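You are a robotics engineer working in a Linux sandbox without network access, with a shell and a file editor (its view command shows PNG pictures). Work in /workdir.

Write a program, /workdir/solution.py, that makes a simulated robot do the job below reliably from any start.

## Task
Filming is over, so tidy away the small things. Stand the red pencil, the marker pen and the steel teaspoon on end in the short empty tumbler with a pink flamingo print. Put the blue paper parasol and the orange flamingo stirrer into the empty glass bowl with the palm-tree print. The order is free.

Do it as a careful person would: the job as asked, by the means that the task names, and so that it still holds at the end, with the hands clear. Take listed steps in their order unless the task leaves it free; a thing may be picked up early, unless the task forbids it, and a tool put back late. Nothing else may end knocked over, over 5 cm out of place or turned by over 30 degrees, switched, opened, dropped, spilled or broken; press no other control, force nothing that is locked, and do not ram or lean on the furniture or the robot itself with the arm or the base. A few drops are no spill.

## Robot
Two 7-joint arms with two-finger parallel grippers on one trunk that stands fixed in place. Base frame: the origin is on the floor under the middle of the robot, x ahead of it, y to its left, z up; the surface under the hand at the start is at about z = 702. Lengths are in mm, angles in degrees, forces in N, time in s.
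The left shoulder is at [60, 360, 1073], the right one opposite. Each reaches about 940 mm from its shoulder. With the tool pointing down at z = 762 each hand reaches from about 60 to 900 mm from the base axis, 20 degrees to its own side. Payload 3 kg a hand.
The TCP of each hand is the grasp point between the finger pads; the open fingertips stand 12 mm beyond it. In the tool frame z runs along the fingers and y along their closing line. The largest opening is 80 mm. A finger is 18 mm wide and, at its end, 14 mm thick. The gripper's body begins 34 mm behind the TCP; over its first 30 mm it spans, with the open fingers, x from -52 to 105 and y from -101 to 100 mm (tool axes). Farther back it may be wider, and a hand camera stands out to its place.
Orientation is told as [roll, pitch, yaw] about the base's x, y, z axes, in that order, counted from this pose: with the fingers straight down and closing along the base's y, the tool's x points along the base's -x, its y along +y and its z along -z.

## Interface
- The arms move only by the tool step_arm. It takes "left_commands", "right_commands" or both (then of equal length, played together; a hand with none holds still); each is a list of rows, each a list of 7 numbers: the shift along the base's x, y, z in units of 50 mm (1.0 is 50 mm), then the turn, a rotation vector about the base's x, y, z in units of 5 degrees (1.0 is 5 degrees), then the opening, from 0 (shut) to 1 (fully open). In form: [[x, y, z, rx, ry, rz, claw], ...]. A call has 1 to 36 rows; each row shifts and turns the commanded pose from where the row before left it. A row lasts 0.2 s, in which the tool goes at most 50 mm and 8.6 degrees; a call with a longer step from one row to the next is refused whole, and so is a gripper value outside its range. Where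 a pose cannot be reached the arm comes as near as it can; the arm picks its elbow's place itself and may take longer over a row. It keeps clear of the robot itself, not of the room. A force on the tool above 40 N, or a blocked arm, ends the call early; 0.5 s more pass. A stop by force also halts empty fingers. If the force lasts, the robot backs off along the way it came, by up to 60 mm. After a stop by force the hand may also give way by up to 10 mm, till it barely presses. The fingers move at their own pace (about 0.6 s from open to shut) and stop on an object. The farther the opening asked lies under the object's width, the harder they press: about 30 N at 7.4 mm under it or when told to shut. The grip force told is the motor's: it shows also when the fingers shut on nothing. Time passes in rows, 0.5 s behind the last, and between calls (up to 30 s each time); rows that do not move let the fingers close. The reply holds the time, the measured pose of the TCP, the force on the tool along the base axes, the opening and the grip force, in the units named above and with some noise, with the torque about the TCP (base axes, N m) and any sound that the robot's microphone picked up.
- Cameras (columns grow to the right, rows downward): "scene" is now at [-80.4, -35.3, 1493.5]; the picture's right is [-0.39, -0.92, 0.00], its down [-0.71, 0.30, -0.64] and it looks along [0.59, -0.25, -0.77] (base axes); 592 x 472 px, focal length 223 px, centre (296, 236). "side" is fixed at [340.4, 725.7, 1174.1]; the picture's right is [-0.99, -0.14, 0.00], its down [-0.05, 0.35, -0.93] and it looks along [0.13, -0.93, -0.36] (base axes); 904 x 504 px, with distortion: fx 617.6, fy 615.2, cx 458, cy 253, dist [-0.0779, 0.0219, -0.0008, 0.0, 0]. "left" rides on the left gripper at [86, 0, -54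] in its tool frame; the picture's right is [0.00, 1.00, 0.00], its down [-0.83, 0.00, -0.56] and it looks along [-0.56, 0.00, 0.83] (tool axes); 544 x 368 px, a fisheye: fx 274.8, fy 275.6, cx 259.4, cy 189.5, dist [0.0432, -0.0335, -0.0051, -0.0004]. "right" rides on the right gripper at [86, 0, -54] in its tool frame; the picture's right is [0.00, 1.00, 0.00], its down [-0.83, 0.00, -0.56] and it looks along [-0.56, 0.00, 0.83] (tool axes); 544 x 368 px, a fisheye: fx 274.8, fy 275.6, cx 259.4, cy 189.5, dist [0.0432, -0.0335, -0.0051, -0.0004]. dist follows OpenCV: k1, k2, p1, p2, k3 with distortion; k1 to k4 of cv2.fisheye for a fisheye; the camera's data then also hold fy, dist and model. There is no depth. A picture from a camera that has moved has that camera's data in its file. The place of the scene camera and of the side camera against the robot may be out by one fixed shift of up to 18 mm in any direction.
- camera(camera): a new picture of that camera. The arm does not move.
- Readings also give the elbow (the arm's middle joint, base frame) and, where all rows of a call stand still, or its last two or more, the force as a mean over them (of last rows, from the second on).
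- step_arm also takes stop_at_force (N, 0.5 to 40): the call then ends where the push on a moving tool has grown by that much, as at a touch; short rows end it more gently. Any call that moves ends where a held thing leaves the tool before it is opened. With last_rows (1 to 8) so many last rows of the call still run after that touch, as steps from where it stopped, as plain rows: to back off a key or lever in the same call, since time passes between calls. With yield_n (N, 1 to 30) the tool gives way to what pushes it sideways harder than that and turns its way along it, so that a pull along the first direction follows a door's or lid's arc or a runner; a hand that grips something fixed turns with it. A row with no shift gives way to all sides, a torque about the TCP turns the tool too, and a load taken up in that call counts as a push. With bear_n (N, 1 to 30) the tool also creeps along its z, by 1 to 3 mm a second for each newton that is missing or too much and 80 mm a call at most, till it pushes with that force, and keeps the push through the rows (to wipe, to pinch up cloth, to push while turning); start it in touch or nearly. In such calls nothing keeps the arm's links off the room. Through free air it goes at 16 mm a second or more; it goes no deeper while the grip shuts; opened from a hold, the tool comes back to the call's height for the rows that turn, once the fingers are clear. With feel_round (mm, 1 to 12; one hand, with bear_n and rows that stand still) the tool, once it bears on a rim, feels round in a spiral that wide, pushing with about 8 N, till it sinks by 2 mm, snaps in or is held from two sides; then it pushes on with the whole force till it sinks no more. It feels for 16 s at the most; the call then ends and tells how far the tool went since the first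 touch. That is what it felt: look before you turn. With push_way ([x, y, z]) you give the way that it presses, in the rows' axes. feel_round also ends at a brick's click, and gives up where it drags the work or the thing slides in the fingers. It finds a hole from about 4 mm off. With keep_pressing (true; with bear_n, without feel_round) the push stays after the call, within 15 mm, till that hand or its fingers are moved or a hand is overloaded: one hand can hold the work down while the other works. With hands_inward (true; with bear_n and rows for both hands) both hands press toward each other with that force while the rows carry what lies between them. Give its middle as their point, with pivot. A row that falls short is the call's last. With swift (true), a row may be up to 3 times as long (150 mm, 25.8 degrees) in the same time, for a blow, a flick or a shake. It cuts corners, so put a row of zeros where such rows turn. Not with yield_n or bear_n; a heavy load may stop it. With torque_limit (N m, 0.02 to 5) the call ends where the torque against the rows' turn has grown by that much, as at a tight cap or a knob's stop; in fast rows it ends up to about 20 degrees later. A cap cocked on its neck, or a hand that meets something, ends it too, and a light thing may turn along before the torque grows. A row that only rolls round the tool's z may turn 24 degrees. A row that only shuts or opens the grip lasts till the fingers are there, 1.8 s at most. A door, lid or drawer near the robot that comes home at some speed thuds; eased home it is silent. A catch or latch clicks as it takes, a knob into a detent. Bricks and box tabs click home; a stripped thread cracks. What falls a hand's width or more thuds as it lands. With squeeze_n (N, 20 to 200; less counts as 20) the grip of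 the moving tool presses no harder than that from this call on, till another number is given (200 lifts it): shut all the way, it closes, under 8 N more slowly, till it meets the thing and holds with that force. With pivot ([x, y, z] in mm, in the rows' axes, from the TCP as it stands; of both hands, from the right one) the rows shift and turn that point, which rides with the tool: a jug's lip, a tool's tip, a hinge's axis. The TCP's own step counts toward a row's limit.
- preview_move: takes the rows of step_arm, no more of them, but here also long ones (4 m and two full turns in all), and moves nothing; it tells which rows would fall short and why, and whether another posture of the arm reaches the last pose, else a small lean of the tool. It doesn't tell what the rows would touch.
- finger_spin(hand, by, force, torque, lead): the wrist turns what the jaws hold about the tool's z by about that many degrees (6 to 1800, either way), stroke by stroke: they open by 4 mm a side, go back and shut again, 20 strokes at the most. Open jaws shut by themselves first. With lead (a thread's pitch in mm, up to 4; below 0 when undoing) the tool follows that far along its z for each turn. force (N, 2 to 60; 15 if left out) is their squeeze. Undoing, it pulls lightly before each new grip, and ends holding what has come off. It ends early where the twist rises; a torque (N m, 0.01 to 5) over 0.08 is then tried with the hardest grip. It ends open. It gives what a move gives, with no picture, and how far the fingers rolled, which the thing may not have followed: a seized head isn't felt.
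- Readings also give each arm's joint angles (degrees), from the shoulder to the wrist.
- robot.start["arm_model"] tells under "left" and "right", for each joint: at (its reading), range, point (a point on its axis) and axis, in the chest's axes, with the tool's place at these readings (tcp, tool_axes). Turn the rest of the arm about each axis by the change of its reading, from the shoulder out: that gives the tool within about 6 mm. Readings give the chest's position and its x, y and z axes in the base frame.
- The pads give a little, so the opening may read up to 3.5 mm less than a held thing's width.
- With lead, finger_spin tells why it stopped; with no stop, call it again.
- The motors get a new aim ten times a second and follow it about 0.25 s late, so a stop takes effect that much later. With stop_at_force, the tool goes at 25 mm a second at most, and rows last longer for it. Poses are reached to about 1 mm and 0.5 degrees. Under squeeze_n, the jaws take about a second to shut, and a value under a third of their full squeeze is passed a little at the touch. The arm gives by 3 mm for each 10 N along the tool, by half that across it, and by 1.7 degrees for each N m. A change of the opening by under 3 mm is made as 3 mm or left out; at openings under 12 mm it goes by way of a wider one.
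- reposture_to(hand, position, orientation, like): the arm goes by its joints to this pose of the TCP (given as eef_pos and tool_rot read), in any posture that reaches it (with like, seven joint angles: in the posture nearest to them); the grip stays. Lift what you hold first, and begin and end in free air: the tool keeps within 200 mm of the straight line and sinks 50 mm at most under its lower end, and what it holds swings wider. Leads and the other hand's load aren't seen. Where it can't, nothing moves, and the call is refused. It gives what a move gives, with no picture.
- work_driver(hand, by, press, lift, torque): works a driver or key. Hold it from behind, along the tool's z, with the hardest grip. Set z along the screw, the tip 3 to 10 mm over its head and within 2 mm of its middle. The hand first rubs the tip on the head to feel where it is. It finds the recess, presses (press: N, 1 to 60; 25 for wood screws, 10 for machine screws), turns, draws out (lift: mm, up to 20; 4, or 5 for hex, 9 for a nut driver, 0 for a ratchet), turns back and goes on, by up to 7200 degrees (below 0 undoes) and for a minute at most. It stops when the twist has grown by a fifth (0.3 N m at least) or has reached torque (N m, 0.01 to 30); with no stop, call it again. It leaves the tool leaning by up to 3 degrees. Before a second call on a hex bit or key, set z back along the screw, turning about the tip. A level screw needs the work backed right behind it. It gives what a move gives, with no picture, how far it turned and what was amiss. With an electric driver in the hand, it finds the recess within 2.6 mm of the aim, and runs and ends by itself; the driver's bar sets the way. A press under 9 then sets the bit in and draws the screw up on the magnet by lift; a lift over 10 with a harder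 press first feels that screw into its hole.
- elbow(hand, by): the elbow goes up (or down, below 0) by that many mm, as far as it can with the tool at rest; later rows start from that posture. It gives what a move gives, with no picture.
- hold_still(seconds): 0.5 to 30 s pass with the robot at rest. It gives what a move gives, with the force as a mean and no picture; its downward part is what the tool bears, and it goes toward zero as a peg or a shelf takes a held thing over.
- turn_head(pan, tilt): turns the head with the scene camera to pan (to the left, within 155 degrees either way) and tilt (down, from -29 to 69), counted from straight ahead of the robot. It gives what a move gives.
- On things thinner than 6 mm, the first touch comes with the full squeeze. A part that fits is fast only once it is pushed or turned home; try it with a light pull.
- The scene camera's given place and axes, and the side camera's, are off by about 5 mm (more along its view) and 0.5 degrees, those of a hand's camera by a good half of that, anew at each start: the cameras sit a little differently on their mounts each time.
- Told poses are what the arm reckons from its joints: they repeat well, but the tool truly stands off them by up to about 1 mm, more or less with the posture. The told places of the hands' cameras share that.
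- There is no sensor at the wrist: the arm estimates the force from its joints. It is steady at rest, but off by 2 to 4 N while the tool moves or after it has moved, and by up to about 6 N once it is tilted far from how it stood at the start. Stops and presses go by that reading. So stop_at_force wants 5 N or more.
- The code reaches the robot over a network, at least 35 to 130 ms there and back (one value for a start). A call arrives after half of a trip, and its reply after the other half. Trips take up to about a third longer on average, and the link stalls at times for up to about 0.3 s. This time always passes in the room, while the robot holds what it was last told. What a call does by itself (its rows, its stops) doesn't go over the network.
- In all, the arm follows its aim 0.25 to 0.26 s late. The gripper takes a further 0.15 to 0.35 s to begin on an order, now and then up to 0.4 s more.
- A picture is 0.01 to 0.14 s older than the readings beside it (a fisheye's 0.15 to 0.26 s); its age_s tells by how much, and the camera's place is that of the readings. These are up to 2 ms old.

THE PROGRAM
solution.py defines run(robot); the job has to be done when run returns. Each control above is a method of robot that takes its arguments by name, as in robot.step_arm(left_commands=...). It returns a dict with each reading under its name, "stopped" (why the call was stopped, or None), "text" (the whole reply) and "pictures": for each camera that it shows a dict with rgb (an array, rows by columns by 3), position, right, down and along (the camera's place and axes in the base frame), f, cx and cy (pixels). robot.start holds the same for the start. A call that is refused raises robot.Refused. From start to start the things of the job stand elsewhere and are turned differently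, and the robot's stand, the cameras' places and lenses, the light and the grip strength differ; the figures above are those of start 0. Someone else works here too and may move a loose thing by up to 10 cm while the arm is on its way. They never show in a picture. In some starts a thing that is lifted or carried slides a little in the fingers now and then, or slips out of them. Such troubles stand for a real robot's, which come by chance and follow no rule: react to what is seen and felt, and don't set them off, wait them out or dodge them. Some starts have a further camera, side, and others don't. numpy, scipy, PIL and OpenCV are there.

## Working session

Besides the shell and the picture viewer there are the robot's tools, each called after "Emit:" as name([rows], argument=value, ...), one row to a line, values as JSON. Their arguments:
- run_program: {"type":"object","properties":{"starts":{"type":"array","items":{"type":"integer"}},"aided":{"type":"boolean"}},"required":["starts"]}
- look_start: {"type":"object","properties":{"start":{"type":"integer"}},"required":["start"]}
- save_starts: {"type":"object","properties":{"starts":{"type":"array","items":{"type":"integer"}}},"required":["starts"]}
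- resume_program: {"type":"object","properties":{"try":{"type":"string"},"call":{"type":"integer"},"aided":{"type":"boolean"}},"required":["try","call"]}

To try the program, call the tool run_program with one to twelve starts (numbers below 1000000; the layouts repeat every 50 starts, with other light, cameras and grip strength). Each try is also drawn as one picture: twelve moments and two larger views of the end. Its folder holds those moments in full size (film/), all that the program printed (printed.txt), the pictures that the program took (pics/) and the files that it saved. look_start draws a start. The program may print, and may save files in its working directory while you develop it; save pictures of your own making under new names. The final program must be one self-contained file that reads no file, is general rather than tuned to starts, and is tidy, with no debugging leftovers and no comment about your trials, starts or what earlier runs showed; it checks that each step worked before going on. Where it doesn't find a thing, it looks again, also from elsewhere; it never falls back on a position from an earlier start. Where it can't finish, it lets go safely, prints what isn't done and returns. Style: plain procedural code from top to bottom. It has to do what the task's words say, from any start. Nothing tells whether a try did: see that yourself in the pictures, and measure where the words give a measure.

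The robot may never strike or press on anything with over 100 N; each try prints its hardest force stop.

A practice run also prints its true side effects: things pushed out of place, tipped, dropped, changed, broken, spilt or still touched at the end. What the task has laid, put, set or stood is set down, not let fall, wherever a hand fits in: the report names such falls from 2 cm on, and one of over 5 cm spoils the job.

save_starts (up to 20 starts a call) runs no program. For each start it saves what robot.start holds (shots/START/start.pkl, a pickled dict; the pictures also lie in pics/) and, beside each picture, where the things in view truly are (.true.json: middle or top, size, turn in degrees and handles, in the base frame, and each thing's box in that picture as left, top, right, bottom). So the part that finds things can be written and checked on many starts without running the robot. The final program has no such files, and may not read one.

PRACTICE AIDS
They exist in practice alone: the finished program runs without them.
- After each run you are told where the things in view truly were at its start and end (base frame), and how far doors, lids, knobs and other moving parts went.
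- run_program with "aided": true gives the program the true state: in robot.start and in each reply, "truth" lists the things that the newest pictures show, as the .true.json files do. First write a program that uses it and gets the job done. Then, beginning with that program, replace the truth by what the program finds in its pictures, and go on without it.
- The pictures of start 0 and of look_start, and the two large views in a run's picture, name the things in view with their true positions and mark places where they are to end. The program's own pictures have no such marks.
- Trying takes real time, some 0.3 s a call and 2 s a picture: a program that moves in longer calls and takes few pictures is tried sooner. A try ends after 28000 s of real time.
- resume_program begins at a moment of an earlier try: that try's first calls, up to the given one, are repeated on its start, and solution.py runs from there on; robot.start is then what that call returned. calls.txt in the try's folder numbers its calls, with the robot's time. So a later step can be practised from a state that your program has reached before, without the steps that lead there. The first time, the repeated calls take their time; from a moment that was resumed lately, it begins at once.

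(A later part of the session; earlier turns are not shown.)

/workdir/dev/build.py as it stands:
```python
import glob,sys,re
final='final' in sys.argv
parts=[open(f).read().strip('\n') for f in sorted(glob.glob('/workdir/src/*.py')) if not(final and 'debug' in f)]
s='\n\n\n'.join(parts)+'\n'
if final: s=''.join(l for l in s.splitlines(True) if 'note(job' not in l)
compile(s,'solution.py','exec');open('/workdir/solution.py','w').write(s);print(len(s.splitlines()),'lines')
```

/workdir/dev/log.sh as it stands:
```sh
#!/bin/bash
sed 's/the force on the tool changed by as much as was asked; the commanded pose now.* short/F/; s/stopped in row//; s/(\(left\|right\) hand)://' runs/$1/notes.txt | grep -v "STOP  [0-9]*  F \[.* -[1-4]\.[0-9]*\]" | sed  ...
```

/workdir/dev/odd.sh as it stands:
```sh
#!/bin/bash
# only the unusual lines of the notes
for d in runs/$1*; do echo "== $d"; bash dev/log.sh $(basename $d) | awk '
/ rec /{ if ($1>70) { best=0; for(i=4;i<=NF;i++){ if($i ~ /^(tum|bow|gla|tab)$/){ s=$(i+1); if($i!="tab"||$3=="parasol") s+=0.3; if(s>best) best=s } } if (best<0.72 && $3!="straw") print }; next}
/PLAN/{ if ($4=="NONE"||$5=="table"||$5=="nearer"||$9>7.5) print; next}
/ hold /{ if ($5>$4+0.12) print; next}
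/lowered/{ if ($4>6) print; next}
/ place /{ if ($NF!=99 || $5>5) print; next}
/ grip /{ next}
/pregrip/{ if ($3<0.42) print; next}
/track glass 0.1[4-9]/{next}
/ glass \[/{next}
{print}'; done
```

Emit:
run_program(starts=[554,2029,2123,2215,2324,2428,2525,2620,2706,2809], aided=true)

```text
start 554: the program ran to its end; ended at 643 s after 212 calls; force stops 0; side effects: none; picture: runs/028_start554/film.png
truly, at the start (base frame, mm): pencil middle [357.0, 171.0, 706.0], turned -171.0 degrees; flamingo tumbler middle [606.0, -111.0, 745.0], turned 13.0 degrees; marker pen middle [457.0, -12.0, 711.0], turned 36.0 degrees; teaspoon middle [889.0, 168.0, 709.0], turned 51.0 degrees; paper cocktail parasol middle [871.0, 19.0, 830.0], turned -85.0 degrees; medium palm-print bowl middle [625.0, -275.0, 742.0], turned -85.0 degrees; flamingo stirrer middle [888.0, 29.0, 808.0], turned -89.0 degrees; big palm-print bowl middle [850.0, -206.0, 758.0], turned -90.0 degrees; potted climbing plant middle [740.0, -470.0, 815.0], turned -90.0 degrees; palm-print tumbler middle [470.0, -350.0, 745.0], turned -90.0 degrees; spotted paper straw middle [892.0, 15.0, 825.0], turned -88.0 degrees
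truly, at the end (base frame, mm): pencil middle [583.0, -124.0, 784.0], turned 56.0 degrees; flamingo tumbler middle [606.0, -111.0, 745.0], turned 13.0 degrees; marker pen middle [605.0, -94.0, 773.0], turned 130.0 degrees; teaspoon middle [596.0, -129.0, 770.0], turned 94.0 degrees; paper cocktail parasol middle [623.0, -278.0, 725.0], turned -140.0 degrees; medium palm-print bowl middle [625.0, -275.0, 742.0], turned -85.0 degrees; flamingo stirrer middle [615.0, -249.0, 769.0], turned 156.0 degrees; flour scoop middle [380.0, -570.0, 723.0], turned -90.0 degrees; small nursery pot middle [545.0, -520.0, 744.0], turned -90.0 degrees; wooden spoon middle [250.0, -570.0, 710.0], turned -90.0 degrees; small flamingo bowl middle [330.0, -340.0, 738.0], turned -90.0 degrees; palm-print tumbler middle [470.0, -350.0, 745.0], turned -90.0 degrees; potted tradescantia middle [316.0, -862.0, 863.0], turned -90.0 degrees; kitchen scale tare button middle [499.0, -780.0, 721.0], slid to -0.0 (shut 0.0, open 2.0)
truly, parts that move: kitchen scale tare button slides from 0 (shut) to 2 (open) mm: -0 at the start, -0 to -0 on the way, -0 at the end; left table drawer slides from 0 (shut) to 300 (open) mm: 0 at the start, 0 to 0 on the way, 0 at the end; pull-out reading board slides from 0 (shut) to 150 (open) mm: 150 at the start, 150 to 150 on the way, 150 at the end
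All put away.

start 2029: the program ran to its end; ended at 617 s after 212 calls; force stops 0; side effects: none; picture: runs/028_start2029/film.png
truly, at the start (base frame, mm): pencil middle [402.0, 165.0, 706.0], turned 160.0 degrees; flamingo tumbler middle [747.0, 187.0, 745.0], turned -166.0 degrees; marker pen middle [350.0, 43.0, 711.0], turned -112.0 degrees; teaspoon middle [877.0, 259.0, 709.0], turned 95.0 degrees; paper cocktail parasol middle [871.0, 69.0, 830.0], turned -85.0 degrees; medium palm-print bowl middle [521.0, -146.0, 742.0], turned 101.0 degrees; flamingo stirrer middle [888.0, 79.0, 808.0], turned -89.0 degrees; palm-print tumbler middle [470.0, -300.0, 745.0], turned -90.0 degrees; big palm-print bowl middle [850.0, -156.0, 758.0], turned -90.0 degrees; potted climbing plant middle [740.0, -420.0, 815.0], turned -90.0 degrees; spotted paper straw middle [892.0, 65.0, 825.0], turned -88.0 degrees; small palm-print bowl middle [310.0, -130.0, 738.0], turned -90.0 degrees
truly, at the end (base frame, mm): pencil middle [743.0, 161.0, 784.0], turned 54.0 degrees; flamingo tumbler middle [747.0, 187.0, 745.0], turned -166.0 degrees; marker pen middle [743.0, 207.0, 775.0], turned -125.0 degrees; teaspoon middle [740.0, 173.0, 769.0], turned 63.0 degrees; paper cocktail parasol middle [521.0, -144.0, 725.0], turned -54.0 degrees; medium palm-print bowl middle [521.0, -146.0, 742.0], turned 101.0 degrees; flamingo stirrer middle [491.0, -126.0, 759.0], turned 150.0 degrees; flour scoop middle [380.0, -520.0, 723.0], turned -90.0 degrees; small nursery pot middle [545.0, -470.0, 744.0], turned -90.0 degrees; wooden spoon middle [250.0, -520.0, 710.0], turned -90.0 degrees; potted tradescantia middle [316.0, -812.0, 863.0], turned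 -90.0 degrees; kitchen scale tare button middle [499.0, -730.0, 721.0], slid to -0.0 (shut 0.0, open 2.0); kitchen scale middle [585.0, -675.0, 711.0], turned -90.0 degrees; palm-print tumbler middle [470.0, -300.0, 745.0], turned -90.0 degrees; small flamingo bowl middle [330.0, -290.0, 738.0], turned -90.0 degrees
truly, parts that move: kitchen scale tare button slides from 0 (shut) to 2 (open) mm: -0 at the start, -0 to -0 on the way, -0 at the end; left table drawer slides from 0 (shut) to 300 (open) mm: 0 at the start, 0 to 0 on the way, 0 at the end; pull-out reading board slides from 0 (shut) to 150 (open) mm: 150 at the start, 150 to 150 on the way, 150 at the end
All put away.

start 2123: the program ran to its end; ended at 682 s after 217 calls; force stops 0; side effects: none; picture: runs/028_start2123/film.png
truly, at the start (base frame, mm): pencil middle [430.0, -24.0, 706.0], turned -88.0 degrees; flamingo tumbler middle [653.0, -41.0, 745.0], turned -124.0 degrees; marker pen middle [367.0, 12.0, 711.0], turned 116.0 degrees; teaspoon middle [736.0, 70.0, 709.0], turned -29.0 degrees; paper cocktail parasol middle [871.0, 19.0, 830.0], turned -85.0 degrees; medium palm-print bowl middle [625.0, -275.0, 742.0], turned -85.0 degrees; flamingo stirrer middle [888.0, 29.0, 808.0], turned -89.0 degrees; palm-print tumbler middle [470.0, -350.0, 745.0], turned -90.0 degrees; small flamingo bowl middle [330.0, -340.0, 738.0], turned -90.0 degrees; small palm-print bowl middle [310.0, -180.0, 738.0], turned -90.0 degrees; small nursery pot middle [545.0, -520.0, 744.0], turned -90.0 degrees; potted climbing plant middle [740.0, -470.0, 815.0], turned -90.0 degrees
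truly, at the end (base frame, mm): pencil middle [655.0, -19.0, 791.0], turned -44.0 degrees; flamingo tumbler middle [653.0, -41.0, 745.0], turned -124.0 degrees; marker pen middle [638.0, -31.0, 775.0], turned 105.0 degrees; teaspoon middle [648.0, -26.0, 768.0], turned -65.0 degrees; paper cocktail parasol middle [620.0, -272.0, 725.0], turned -124.0 degrees; medium palm-print bowl middle [625.0, -275.0, 742.0], turned -85.0 degrees; flamingo stirrer middle [611.0, -241.0, 759.0], turned 130.0 degrees; flour scoop middle [380.0, -570.0, 723.0], turned -90.0 degrees; small nursery pot middle [545.0, -520.0, 744.0], turned -90.0 degrees; wooden spoon middle [250.0, -570.0, 710.0], turned -90.0 degrees; small flamingo bowl middle [330.0, -340.0, 738.0], turned -90.0 degrees; palm-print tumbler middle [470.0, -350.0, 745.0], turned -90.0 degrees; potted tradescantia middle [316.0, -862.0, 863.0], turned -90.0 degrees; kitchen scale tare button middle [499.0, -780.0, 721.0], slid to -0.0 (shut 0.0, open 2.0)
truly, parts that move: kitchen scale tare button slides from 0 (shut) to 2 (open) mm: -0 at the start, -0 to -0 on the way, -0 at the end; left table drawer slides from 0 (shut) to 300 (open) mm: 0 at the start, 0 to 0 on the way, 0 at the end; pull-out reading board slides from 0 (shut) to 150 (open) mm: 150 at the start, 150 to 150 on the way, 150 at the end
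All put away.

start 2215: the program ran to its end; ended at 580 s after 196 calls; force stops 0; side effects: none; picture: runs/028_start2215/film.png
truly, at the start (base frame, mm): pencil middle [591.0, 170.0, 706.0], turned 85.0 degrees; flamingo tumbler middle [786.0, 110.0, 745.0], turned -8.0 degrees; marker pen middle [381.0, 133.0, 711.0], turned -159.0 degrees; teaspoon middle [573.0, -84.0, 709.0], turned 26.0 degrees; paper cocktail parasol middle [871.0, -31.0, 830.0], turned -85.0 degrees; medium palm-print bowl middle [626.0, -241.0, 742.0], turned -83.0 degrees; flamingo stirrer middle [888.0, -21.0, 808.0], turned -89.0 degrees; spotted paper straw middle [892.0, -35.0, 825.0], turned -88.0 degrees; big palm-print bowl middle [850.0, -256.0, 758.0], turned -90.0 degrees; palm-print tumbler middle [470.0, -400.0, 745.0], turned -90.0 degrees
truly, at the end (base frame, mm): pencil middle [782.0, 90.0, 784.0], turned 84.0 degrees; flamingo tumbler middle [786.0, 110.0, 745.0], turned -8.0 degrees; marker pen middle [798.0, 95.0, 774.0], turned 88.0 degrees; teaspoon middle [784.0, 90.0, 770.0], turned 117.0 degrees; paper cocktail parasol middle [628.0, -241.0, 725.0], turned 7.0 degrees; medium palm-print bowl middle [626.0, -241.0, 742.0], turned -83.0 degrees; flamingo stirrer middle [592.0, -232.0, 759.0], turned 168.0 degrees; flour scoop middle [380.0, -620.0, 723.0], turned -90.0 degrees; small nursery pot middle [545.0, -570.0, 744.0], turned -90.0 degrees; small flamingo bowl middle [330.0, -390.0, 738.0], turned -90.0 degrees; palm-print tumbler middle [470.0, -400.0, 745.0], turned -90.0 degrees; wooden spoon middle [250.0, -620.0, 710.0], turned -90.0 degrees; potted climbing plant middle [740.0, -520.0, 815.0], turned -90.0 degrees
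truly, parts that move: left table drawer slides from 0 (shut) to 300 (open) mm: 0 at the start, 0 to 0 on the way, 0 at the end; pull-out reading board slides from 0 (shut) to 150 (open) mm: 150 at the start, 150 to 150 on the way, 150 at the end
All put away.

start 2324: the program ran to its end; ended at 593 s after 197 calls; force stops 1, the hardest at 40 N; side effects: none; picture: runs/028_start2324/film.png
truly, at the start (base frame, mm): pencil middle [608.0, 139.0, 706.0], turned 79.0 degrees; flamingo tumbler middle [738.0, 36.0, 745.0], turned 54.0 degrees; marker pen middle [528.0, -135.0, 711.0], turned -117.0 degrees; teaspoon middle [790.0, 176.0, 709.0], turned 139.0 degrees; paper cocktail parasol middle [871.0, -30.0, 830.0], turned -85.0 degrees; medium palm-print bowl middle [625.0, -325.0, 742.0], turned -85.0 degrees; flamingo stirrer middle [888.0, -21.0, 808.0], turned -89.0 degrees; palm-print tumbler middle [470.0, -400.0, 745.0], turned -90.0 degrees; potted climbing plant middle [740.0, -520.0, 815.0], turned -90.0 degrees; big palm-print bowl middle [850.0, -255.0, 758.0], turned -90.0 degrees
truly, at the end (base frame, mm): pencil middle [744.0, 53.0, 787.0], turned 60.0 degrees; flamingo tumbler middle [738.0, 36.0, 745.0], turned 54.0 degrees; marker pen middle [758.0, 26.0, 776.0], turned 101.0 degrees; teaspoon middle [743.0, 21.0, 770.0], turned 108.0 degrees; paper cocktail parasol middle [623.0, -320.0, 725.0], turned 11.0 degrees; medium palm-print bowl middle [625.0, -325.0, 742.0], turned -85.0 degrees; flamingo stirrer middle [591.0, -316.0, 758.0], turned 172.0 degrees; flour scoop middle [380.0, -620.0, 723.0], turned -90.0 degrees; small nursery pot middle [545.0, -570.0, 744.0], turned -90.0 degrees; small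 flamingo bowl middle [330.0, -390.0, 738.0], turned -90.0 degrees; palm-print tumbler middle [470.0, -400.0, 745.0], turned -90.0 degrees; wooden spoon middle [250.0, -620.0, 710.0], turned -90.0 degrees; potted climbing plant middle [740.0, -520.0, 815.0], turned -90.0 degrees
truly, parts that move: left table drawer slides from 0 (shut) to 300 (open) mm: 0 at the start, 0 to 0 on the way, 0 at the end; pull-out reading board slides from 0 (shut) to 150 (open) mm: 150 at the start, 150 to 150 on the way, 150 at the end
All put away.

start 2428: the program ran to its end; ended at 644 s after 216 calls; force stops 1, the hardest at 40 N; side effects: none; picture: runs/028_start2428/film.png
truly, at the start (base frame, mm): pencil middle [346.0, 193.0, 706.0], turned -55.0 degrees; flamingo tumbler middle [463.0, -128.0, 745.0], turned 155.0 degrees; marker pen middle [519.0, 211.0, 711.0], turned 42.0 degrees; teaspoon middle [757.0, 24.0, 709.0], turned 129.0 degrees; paper cocktail parasol middle [871.0, 19.0, 830.0], turned -85.0 degrees; medium palm-print bowl middle [625.0, -275.0, 742.0], turned -85.0 degrees; flamingo stirrer middle [888.0, 29.0, 808.0], turned -89.0 degrees; palm-print tumbler middle [470.0, -350.0, 745.0], turned -90.0 degrees; small palm-print bowl middle [310.0, -180.0, 738.0], turned -90.0 degrees; small flamingo bowl middle [330.0, -340.0, 738.0], turned -90.0 degrees; small nursery pot middle [545.0, -520.0, 744.0], turned -90.0 degrees; potted climbing plant middle [740.0, -470.0, 815.0], turned -90.0 degrees; left table drawer middle [405.0, -93.0, 597.0], slid to 0.0 (shut 0.0, open 300.0)
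truly, at the end (base frame, mm): pencil middle [451.0, -135.0, 793.0], turned -39.0 degrees; flamingo tumbler middle [464.0, -128.0, 745.0], turned 155.0 degrees; marker pen middle [443.0, -127.0, 777.0], turned 43.0 degrees; teaspoon middle [450.0, -136.0, 768.0], turned 18.0 degrees; paper cocktail parasol middle [622.0, -273.0, 725.0], turned 23.0 degrees; medium palm-print bowl middle [625.0, -275.0, 742.0], turned -85.0 degrees; flamingo stirrer middle [589.0, -274.0, 759.0], turned 176.0 degrees; flour scoop middle [380.0, -570.0, 723.0], turned -90.0 degrees; small nursery pot middle [545.0, -520.0, 744.0], turned -90.0 degrees; wooden spoon middle [250.0, -570.0, 710.0], turned -90.0 degrees; small flamingo bowl middle [330.0, -340.0, 738.0], turned -90.0 degrees; palm-print tumbler middle [470.0, -350.0, 745.0], turned -90.0 degrees; potted tradescantia middle [316.0, -862.0, 863.0], turned -90.0 degrees; kitchen scale tare button middle [499.0, -780.0, 721.0], slid to -0.0 (shut 0.0, open 2.0)
truly, parts that move: left table drawer slides from 0 (shut) to 300 (open) mm: 0 at the start, 0 to 0 on the way, 0 at the end; kitchen scale tare button slides from 0 (shut) to 2 (open) mm: -0 at the start, -0 to -0 on the way, -0 at the end; pull-out reading board slides from 0 (shut) to 150 (open) mm: 150 at the start, 150 to 150 on the way, 150 at the end
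All put away.

start 2525: the program ran to its end; ended at 573 s after 188 calls; force stops 0; side effects: none; picture: runs/028_start2525/film.png
truly, at the start (base frame, mm): pencil middle [487.0, 209.0, 706.0], turned -60.0 degrees; flamingo tumbler middle [802.0, 120.0, 745.0], turned 177.0 degrees; marker pen middle [327.0, -25.0, 711.0], turned -167.0 degrees; teaspoon middle [839.0, 256.0, 709.0], turned 24.0 degrees; paper cocktail parasol middle [871.0, 19.0, 830.0], turned -85.0 degrees; medium palm-print bowl middle [536.0, -204.0, 742.0], turned -5.0 degrees; flamingo stirrer middle [888.0, 29.0, 808.0], turned -89.0 degrees; palm-print tumbler middle [470.0, -350.0, 745.0], turned -90.0 degrees; small palm-print bowl middle [310.0, -180.0, 738.0], turned -90.0 degrees; small flamingo bowl middle [330.0, -340.0, 738.0], turned -90.0 degrees; potted climbing plant middle [740.0, -470.0, 815.0], turned -90.0 degrees; small nursery pot middle [545.0, -520.0, 744.0], turned -90.0 degrees; big palm-print bowl middle [850.0, -206.0, 758.0], turned -90.0 degrees
truly, at the end (base frame, mm): pencil middle [824.0, 133.0, 782.0], turned 40.0 degrees; flamingo tumbler middle [802.0, 120.0, 745.0], turned 177.0 degrees; marker pen middle [795.0, 104.0, 774.0], turned 102.0 degrees; teaspoon middle [813.0, 104.0, 770.0], turned 90.0 degrees; paper cocktail parasol middle [532.0, -203.0, 725.0], turned 142.0 degrees; medium palm-print bowl middle [536.0, -204.0, 742.0], turned -5.0 degrees; flamingo stirrer middle [501.0, -195.0, 759.0], turned 164.0 degrees; flour scoop middle [380.0, -570.0, 723.0], turned -90.0 degrees; small nursery pot middle [545.0, -520.0, 744.0], turned -90.0 degrees; wooden spoon middle [250.0, -570.0, 710.0], turned -90.0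 degrees; small flamingo bowl middle [330.0, -340.0, 738.0], turned -90.0 degrees; palm-print tumbler middle [470.0, -350.0, 745.0], turned -90.0 degrees; potted tradescantia middle [316.0, -862.0, 863.0], turned -90.0 degrees; kitchen scale tare button middle [499.0, -780.0, 721.0], slid to -0.0 (shut 0.0, open 2.0)
truly, parts that move: kitchen scale tare button slides from 0 (shut) to 2 (open) mm: -0 at the start, -0 to -0 on the way, -0 at the end; left table drawer slides from 0 (shut) to 300 (open) mm: 0 at the start, 0 to 0 on the way, 0 at the end; pull-out reading board slides from 0 (shut) to 150 (open) mm: 150 at the start, 150 to 150 on the way, 150 at the end
All put away.

start 2620: the program ran to its end; ended at 594 s after 193 calls; force stops 0; side effects: none; picture: runs/028_start2620/film.png
truly, at the start (base frame, mm): pencil middle [499.0, 25.0, 706.0], turned 177.0 degrees; flamingo tumbler middle [663.0, 183.0, 745.0], turned -67.0 degrees; marker pen middle [391.0, 154.0, 711.0], turned 39.0 degrees; teaspoon middle [757.0, 39.0, 709.0], turned 87.0 degrees; paper cocktail parasol middle [871.0, 20.0, 830.0], turned -85.0 degrees; medium palm-print bowl middle [503.0, -161.0, 742.0], turned 176.0 degrees; flamingo stirrer middle [888.0, 29.0, 808.0], turned -89.0 degrees; palm-print tumbler middle [470.0, -350.0, 745.0], turned -90.0 degrees; small palm-print bowl middle [310.0, -180.0, 738.0], turned -90.0 degrees; small flamingo bowl middle [330.0, -340.0, 738.0], turned -90.0 degrees; small nursery pot middle [545.0, -520.0, 744.0], turned -90.0 degrees; potted climbing plant middle [740.0, -470.0, 815.0], turned -90.0 degrees; spotted paper straw middle [892.0, 15.0, 825.0], turned -88.0 degrees
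truly, at the end (base frame, mm): pencil middle [676.0, 200.0, 788.0], turned -93.0 degrees; flamingo tumbler middle [662.0, 183.0, 745.0], turned -67.0 degrees; marker pen middle [646.0, 194.0, 774.0], turned -168.0 degrees; teaspoon middle [675.0, 192.0, 768.0], turned -134.0 degrees; paper cocktail parasol middle [505.0, -161.0, 725.0], turned -94.0 degrees; medium palm-print bowl middle [503.0, -161.0, 742.0], turned 176.0 degrees; flamingo stirrer middle [510.0, -196.0, 759.0], turned -77.0 degrees; flour scoop middle [380.0, -570.0, 723.0], turned -90.0 degrees; small nursery pot middle [545.0, -520.0, 744.0], turned -90.0 degrees; wooden spoon middle [250.0, -570.0, 710.0], turned -90.0 degrees; small flamingo bowl middle [330.0, -340.0, 738.0], turned -90.0 degrees; palm-print tumbler middle [470.0, -350.0, 745.0], turned -90.0 degrees; potted tradescantia middle [316.0, -862.0, 863.0], turned -90.0 degrees; kitchen scale tare button middle [499.0, -780.0, 721.0], slid to -0.0 (shut 0.0, open 2.0)
truly, parts that move: kitchen scale tare button slides from 0 (shut) to 2 (open) mm: -0 at the start, -0 to -0 on the way, -0 at the end; left table drawer slides from 0 (shut) to 300 (open) mm: 0 at the start, 0 to 0 on the way, 0 at the end; pull-out reading board slides from 0 (shut) to 150 (open) mm: 150 at the start, 150 to 150 on the way, 150 at the end
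All put away.

start 2706: the program ran to its end; ended at 652 s after 216 calls; force stops 0; side effects: none; picture: runs/028_start2706/film.png
truly, at the start (base frame, mm): pencil middle [514.0, 216.0, 706.0], turned -6.0 degrees; flamingo tumbler middle [617.0, 105.0, 745.0], turned 110.0 degrees; marker pen middle [433.0, 84.0, 711.0], turned -171.0 degrees; teaspoon middle [838.0, 194.0, 709.0], turned -145.0 degrees; paper cocktail parasol middle [871.0, 19.0, 830.0], turned -85.0 degrees; medium palm-print bowl middle [559.0, -184.0, 742.0], turned 163.0 degrees; flamingo stirrer middle [888.0, 29.0, 808.0], turned -89.0 degrees; potted climbing plant middle [740.0, -470.0, 815.0], turned -90.0 degrees; big palm-print bowl middle [850.0, -206.0, 758.0], turned -90.0 degrees; palm-print tumbler middle [470.0, -350.0, 745.0], turned -90.0 degrees; small nursery pot middle [545.0, -520.0, 744.0], turned -90.0 degrees; spotted paper straw middle [892.0, 15.0, 825.0], turned -88.0 degrees; flamingo tumbler middle [929.0, -360.0, 745.0], turned -90.0 degrees
truly, at the end (base frame, mm): pencil middle [598.0, 122.0, 782.0], turned -61.0 degrees; flamingo tumbler middle [617.0, 105.0, 745.0], turned 110.0 degrees; marker pen middle [628.0, 114.0, 774.0], turned 8.0 degrees; teaspoon middle [621.0, 84.0, 770.0], turned 67.0 degrees; paper cocktail parasol middle [549.0, -177.0, 750.0], turned -36.0 degrees; medium palm-print bowl middle [559.0, -184.0, 742.0], turned 163.0 degrees; flamingo stirrer middle [545.0, -152.0, 760.0], turned 126.0 degrees; flour scoop middle [380.0, -570.0, 723.0], turned -90.0 degrees; small nursery pot middle [545.0, -520.0, 744.0], turned -90.0 degrees; wooden spoon middle [250.0, -570.0, 710.0], turned -90.0 degrees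; small flamingo bowl middle [330.0, -340.0, 738.0], turned -90.0 degrees; palm-print tumbler middle [470.0, -350.0, 745.0], turned -90.0 degrees; potted tradescantia middle [316.0, -862.0, 863.0], turned -90.0 degrees; kitchen scale tare button middle [499.0, -780.0, 721.0], slid to -0.0 (shut 0.0, open 2.0)
truly, parts that move: kitchen scale tare button slides from 0 (shut) to 2 (open) mm: -0 at the start, -0 to -0 on the way, -0 at the end; left table drawer slides from 0 (shut) to 300 (open) mm: 0 at the start, 0 to 0 on the way, 0 at the end; pull-out reading board slides from 0 (shut) to 150 (open) mm: 150 at the start, 150 to 150 on the way, 150 at the end
All put away.

start 2809: the program ran to its end; ended at 662 s after 221 calls; force stops 0; side effects: none; picture: runs/028_start2809/film.png
truly, at the start (base frame, mm): pencil middle [539.0, 141.0, 706.0], turned -77.0 degrees; flamingo tumbler middle [752.0, 247.0, 745.0], turned -173.0 degrees; marker pen middle [555.0, -14.0, 711.0], turned -178.0 degrees; teaspoon middle [905.0, 294.0, 709.0], turned 145.0 degrees; paper cocktail parasol middle [871.0, 69.0, 830.0], turned -85.0 degrees; medium palm-print bowl middle [625.0, -225.0, 742.0], turned -85.0 degrees; flamingo stirrer middle [888.0, 79.0, 808.0], turned -89.0 degrees; palm-print tumbler middle [470.0, -300.0, 745.0], turned -90.0 degrees; potted climbing plant middle [740.0, -420.0, 815.0], turned -90.0 degrees; big palm-print bowl middle [850.0, -156.0, 758.0], turned -90.0 degrees; small flamingo bowl middle [330.0, -290.0, 738.0], turned -90.0 degrees; small palm-print bowl middle [310.0, -130.0, 738.0], turned -90.0 degrees; small nursery pot middle [545.0, -470.0, 744.0], turned -90.0 degrees
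truly, at the end (base frame, mm): pencil middle [754.0, 230.0, 792.0], turned -136.0 degrees; flamingo tumbler middle [751.0, 248.0, 745.0], turned -172.0 degrees; marker pen middle [736.0, 234.0, 775.0], turned -88.0 degrees; teaspoon middle [753.0, 231.0, 768.0], turned 76.0 degrees; paper cocktail parasol middle [619.0, -232.0, 725.0], turned -138.0 degrees; medium palm-print bowl middle [625.0, -225.0, 742.0], turned -85.0 degrees; flamingo stirrer middle [622.0, -190.0, 760.0], turned 90.0 degrees; flour scoop middle [380.0, -520.0, 723.0], turned -90.0 degrees; small nursery pot middle [545.0, -470.0, 744.0], turned -90.0 degrees; wooden spoon middle [250.0, -520.0, 710.0], turned -90.0 degrees; potted tradescantia middle [316.0, -812.0, 863.0], turned -90.0 degrees; kitchen scale tare button middle [499.0, -730.0, 721.0], slid to -0.0 (shut 0.0, open 2.0); kitchen scale middle [585.0, -675.0, 711.0], turned -90.0 degrees; palm-print tumbler middle [470.0, -300.0, 745.0], turned -90.0 degrees; small flamingo bowl middle [330.0, -290.0, 738.0], turned -90.0 degrees
truly, parts that move: kitchen scale tare button slides from 0 (shut) to 2 (open) mm: -0 at the start, -0 to -0 on the way, -0 at the end; left table drawer slides from 0 (shut) to 300 (open) mm: 0 at the start, 0 to 0 on the way, 0 at the end; pull-out reading board slides from 0 (shut) to 150 (open) mm: 150 at the start, 150 to 150 on the way, 150 at the end
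All put away.
```

```bash
cd /workdir && bash dev/odd.sh 028 2>&1 | grep -v " track \| look " | cut -c1-130; grep -B2 -A2 "limit at 40" runs/028_*/notes.txt | cut -c1-170
```

```text
== runs/028_start2029
 239 hold stirrer 0.39 0.89 by 26.0 gap 3.5
 239 place stirrer cost 1.1 tilt 8 az -30 change 11
 294 PLAN teaspoon left table cost 2.26 total 9.26 z 60 tilt -12 flip 1 gap 25
 491 right OFF [0.1 0.4 3.3] 0.2 [ 30.8  75.9  13.9  53.2 -15.6   3.8  -1.5]
 496 right OFF [ 0.1 -0.8 -3.9] 0.1 [ 28.1  54.9  12.6  78.8 -16.   -0.9   2. ]
== runs/028_start2123
 164 left STOP  18  the held thing left the tool; the commanded pose is now the measured one short [ -0.1  -0.1 -10.8]
 164 lowered, short 10.8
 164 LOST parasol [ 601. -253.  809.]
 387 hold teaspoon 0.37 0.52 by 20.0 gap 5.9
 470 pregrip 0.02 [0.7 1.3 0. ]
 543 right STOP  16  F [  0.4  -0.7 -34.5]
== runs/028_start2215
 347 left STOP  10  F [ 0.7 -0.7 -0.5]
 436 left STOP  10  F [-1.3 -0.4 -0.8]
 466 left STOP  21  F [ 0.7 -0.2 -5.8]
== runs/028_start2324
 336 left STOP  1  the force on the tool passed its limit at 40 N (the readings are from after the  short [ 0.2 -0.2  0. ]
 352 hold teaspoon 0.34 0.48 by 22.0 gap 2.0
 471 left STOP  21  F [ 0.3  0.9 -6.7]
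 471 lowered, short 6.8
== runs/028_start2428
 304 PLAN teaspoon left table cost 0.631 total 7.63 z 75 tilt -12 flip 1 gap 26
 335 left STOP  1  the force on the tool passed its limit at 40 N (the readings are from after the  short [ 0.2 -0.1  0.2]
== runs/028_start2525
 530 hold pencil 0.57 0.90 by 16.0 gap 5.8
== runs/028_start2620
 538 right OFF [-1.  -0.5 -2.8] 0.1 [35.4 54.3 -2.3 85.5 18.8 62.  24.7]
== runs/028_start2706
 320 PLAN teaspoon left tumbler cost 1.1 total 7.87 z 90 tilt -12 flip 1 gap 27
 342 place teaspoon cost 6.8 tilt 79 az -120 change 99
 536 right STOP  6  the held thing left the tool; the commanded pose is now the measured one short [ 0.2 -0.3 -0.4]
 536 LOST pencil [451. 222. 815.]
== runs/028_start2809
 327 PLAN teaspoon left table cost 2.92 total 9.92 z 60 tilt -25 flip 1 gap 25
 339 left STOP  10  F [ 0.1 -0.6 -1. ]
 555 pregrip 0.06 [ 3.6 -0.8  0. ]
== runs/028_start554
 321 PLAN teaspoon left table cost 3.41 total 10.4 z 60 tilt 25 flip 1 gap 33
runs/028_start2324/notes.txt- 315 rec teaspoon tum 0.00 tab 0.88 [792. 174. 709.] [ 0.76 -0.65  0.  ]
runs/028_start2324/notes.txt- 315 PLAN teaspoon left tumbler cost 1.37 total 6.16 z 90 tilt 0 flip 1 gap 35
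runs/028_start2324/notes.txt: 336 left STOP stopped in row 1 (left hand): the force on the tool passed its limit at 40 N (the readings are from after the  short [ 0.2 -0.
runs/028_start2324/notes.txt- 338 grip teaspoon 2.0 for 7.0 [-0.3  0.3  0.3]
runs/028_start2324/notes.txt- 341 place teaspoon cost 4.7 tilt 73 az -105 change 99
--
runs/028_start2428/notes.txt- 304 PLAN teaspoon left table cost 0.631 total 7.63 z 75 tilt -12 flip 1 gap 26
runs/028_start2428/notes.txt- 320 grip teaspoon 5.5 for 6.0 [-1.3 -0.2 -0.3]
runs/028_start2428/notes.txt: 335 left STOP stopped in row 1 (left hand): the force on the tool passed its limit at 40 N (the readings are from after the  short [ 0.2 -0.
runs/028_start2428/notes.txt- 352 track bowl 0.14 [-0.7  0.6] 1
runs/028_start2428/notes.txt- 352 rec teaspoon tum 0.35 tab 0.89 [535.   0. 709.] [-1.    0.01  0.  ]
```

```bash
cd /workdir && python3 dev/build.py final && python3 dev/lint.py; grep -n "note(\|truth\|open(\|pickle" solution.py; awk 'length>120' solution.py | wc -l; cp solution.py dev/final_a.py
```

```text
1499 lines
undefined set()
0
```

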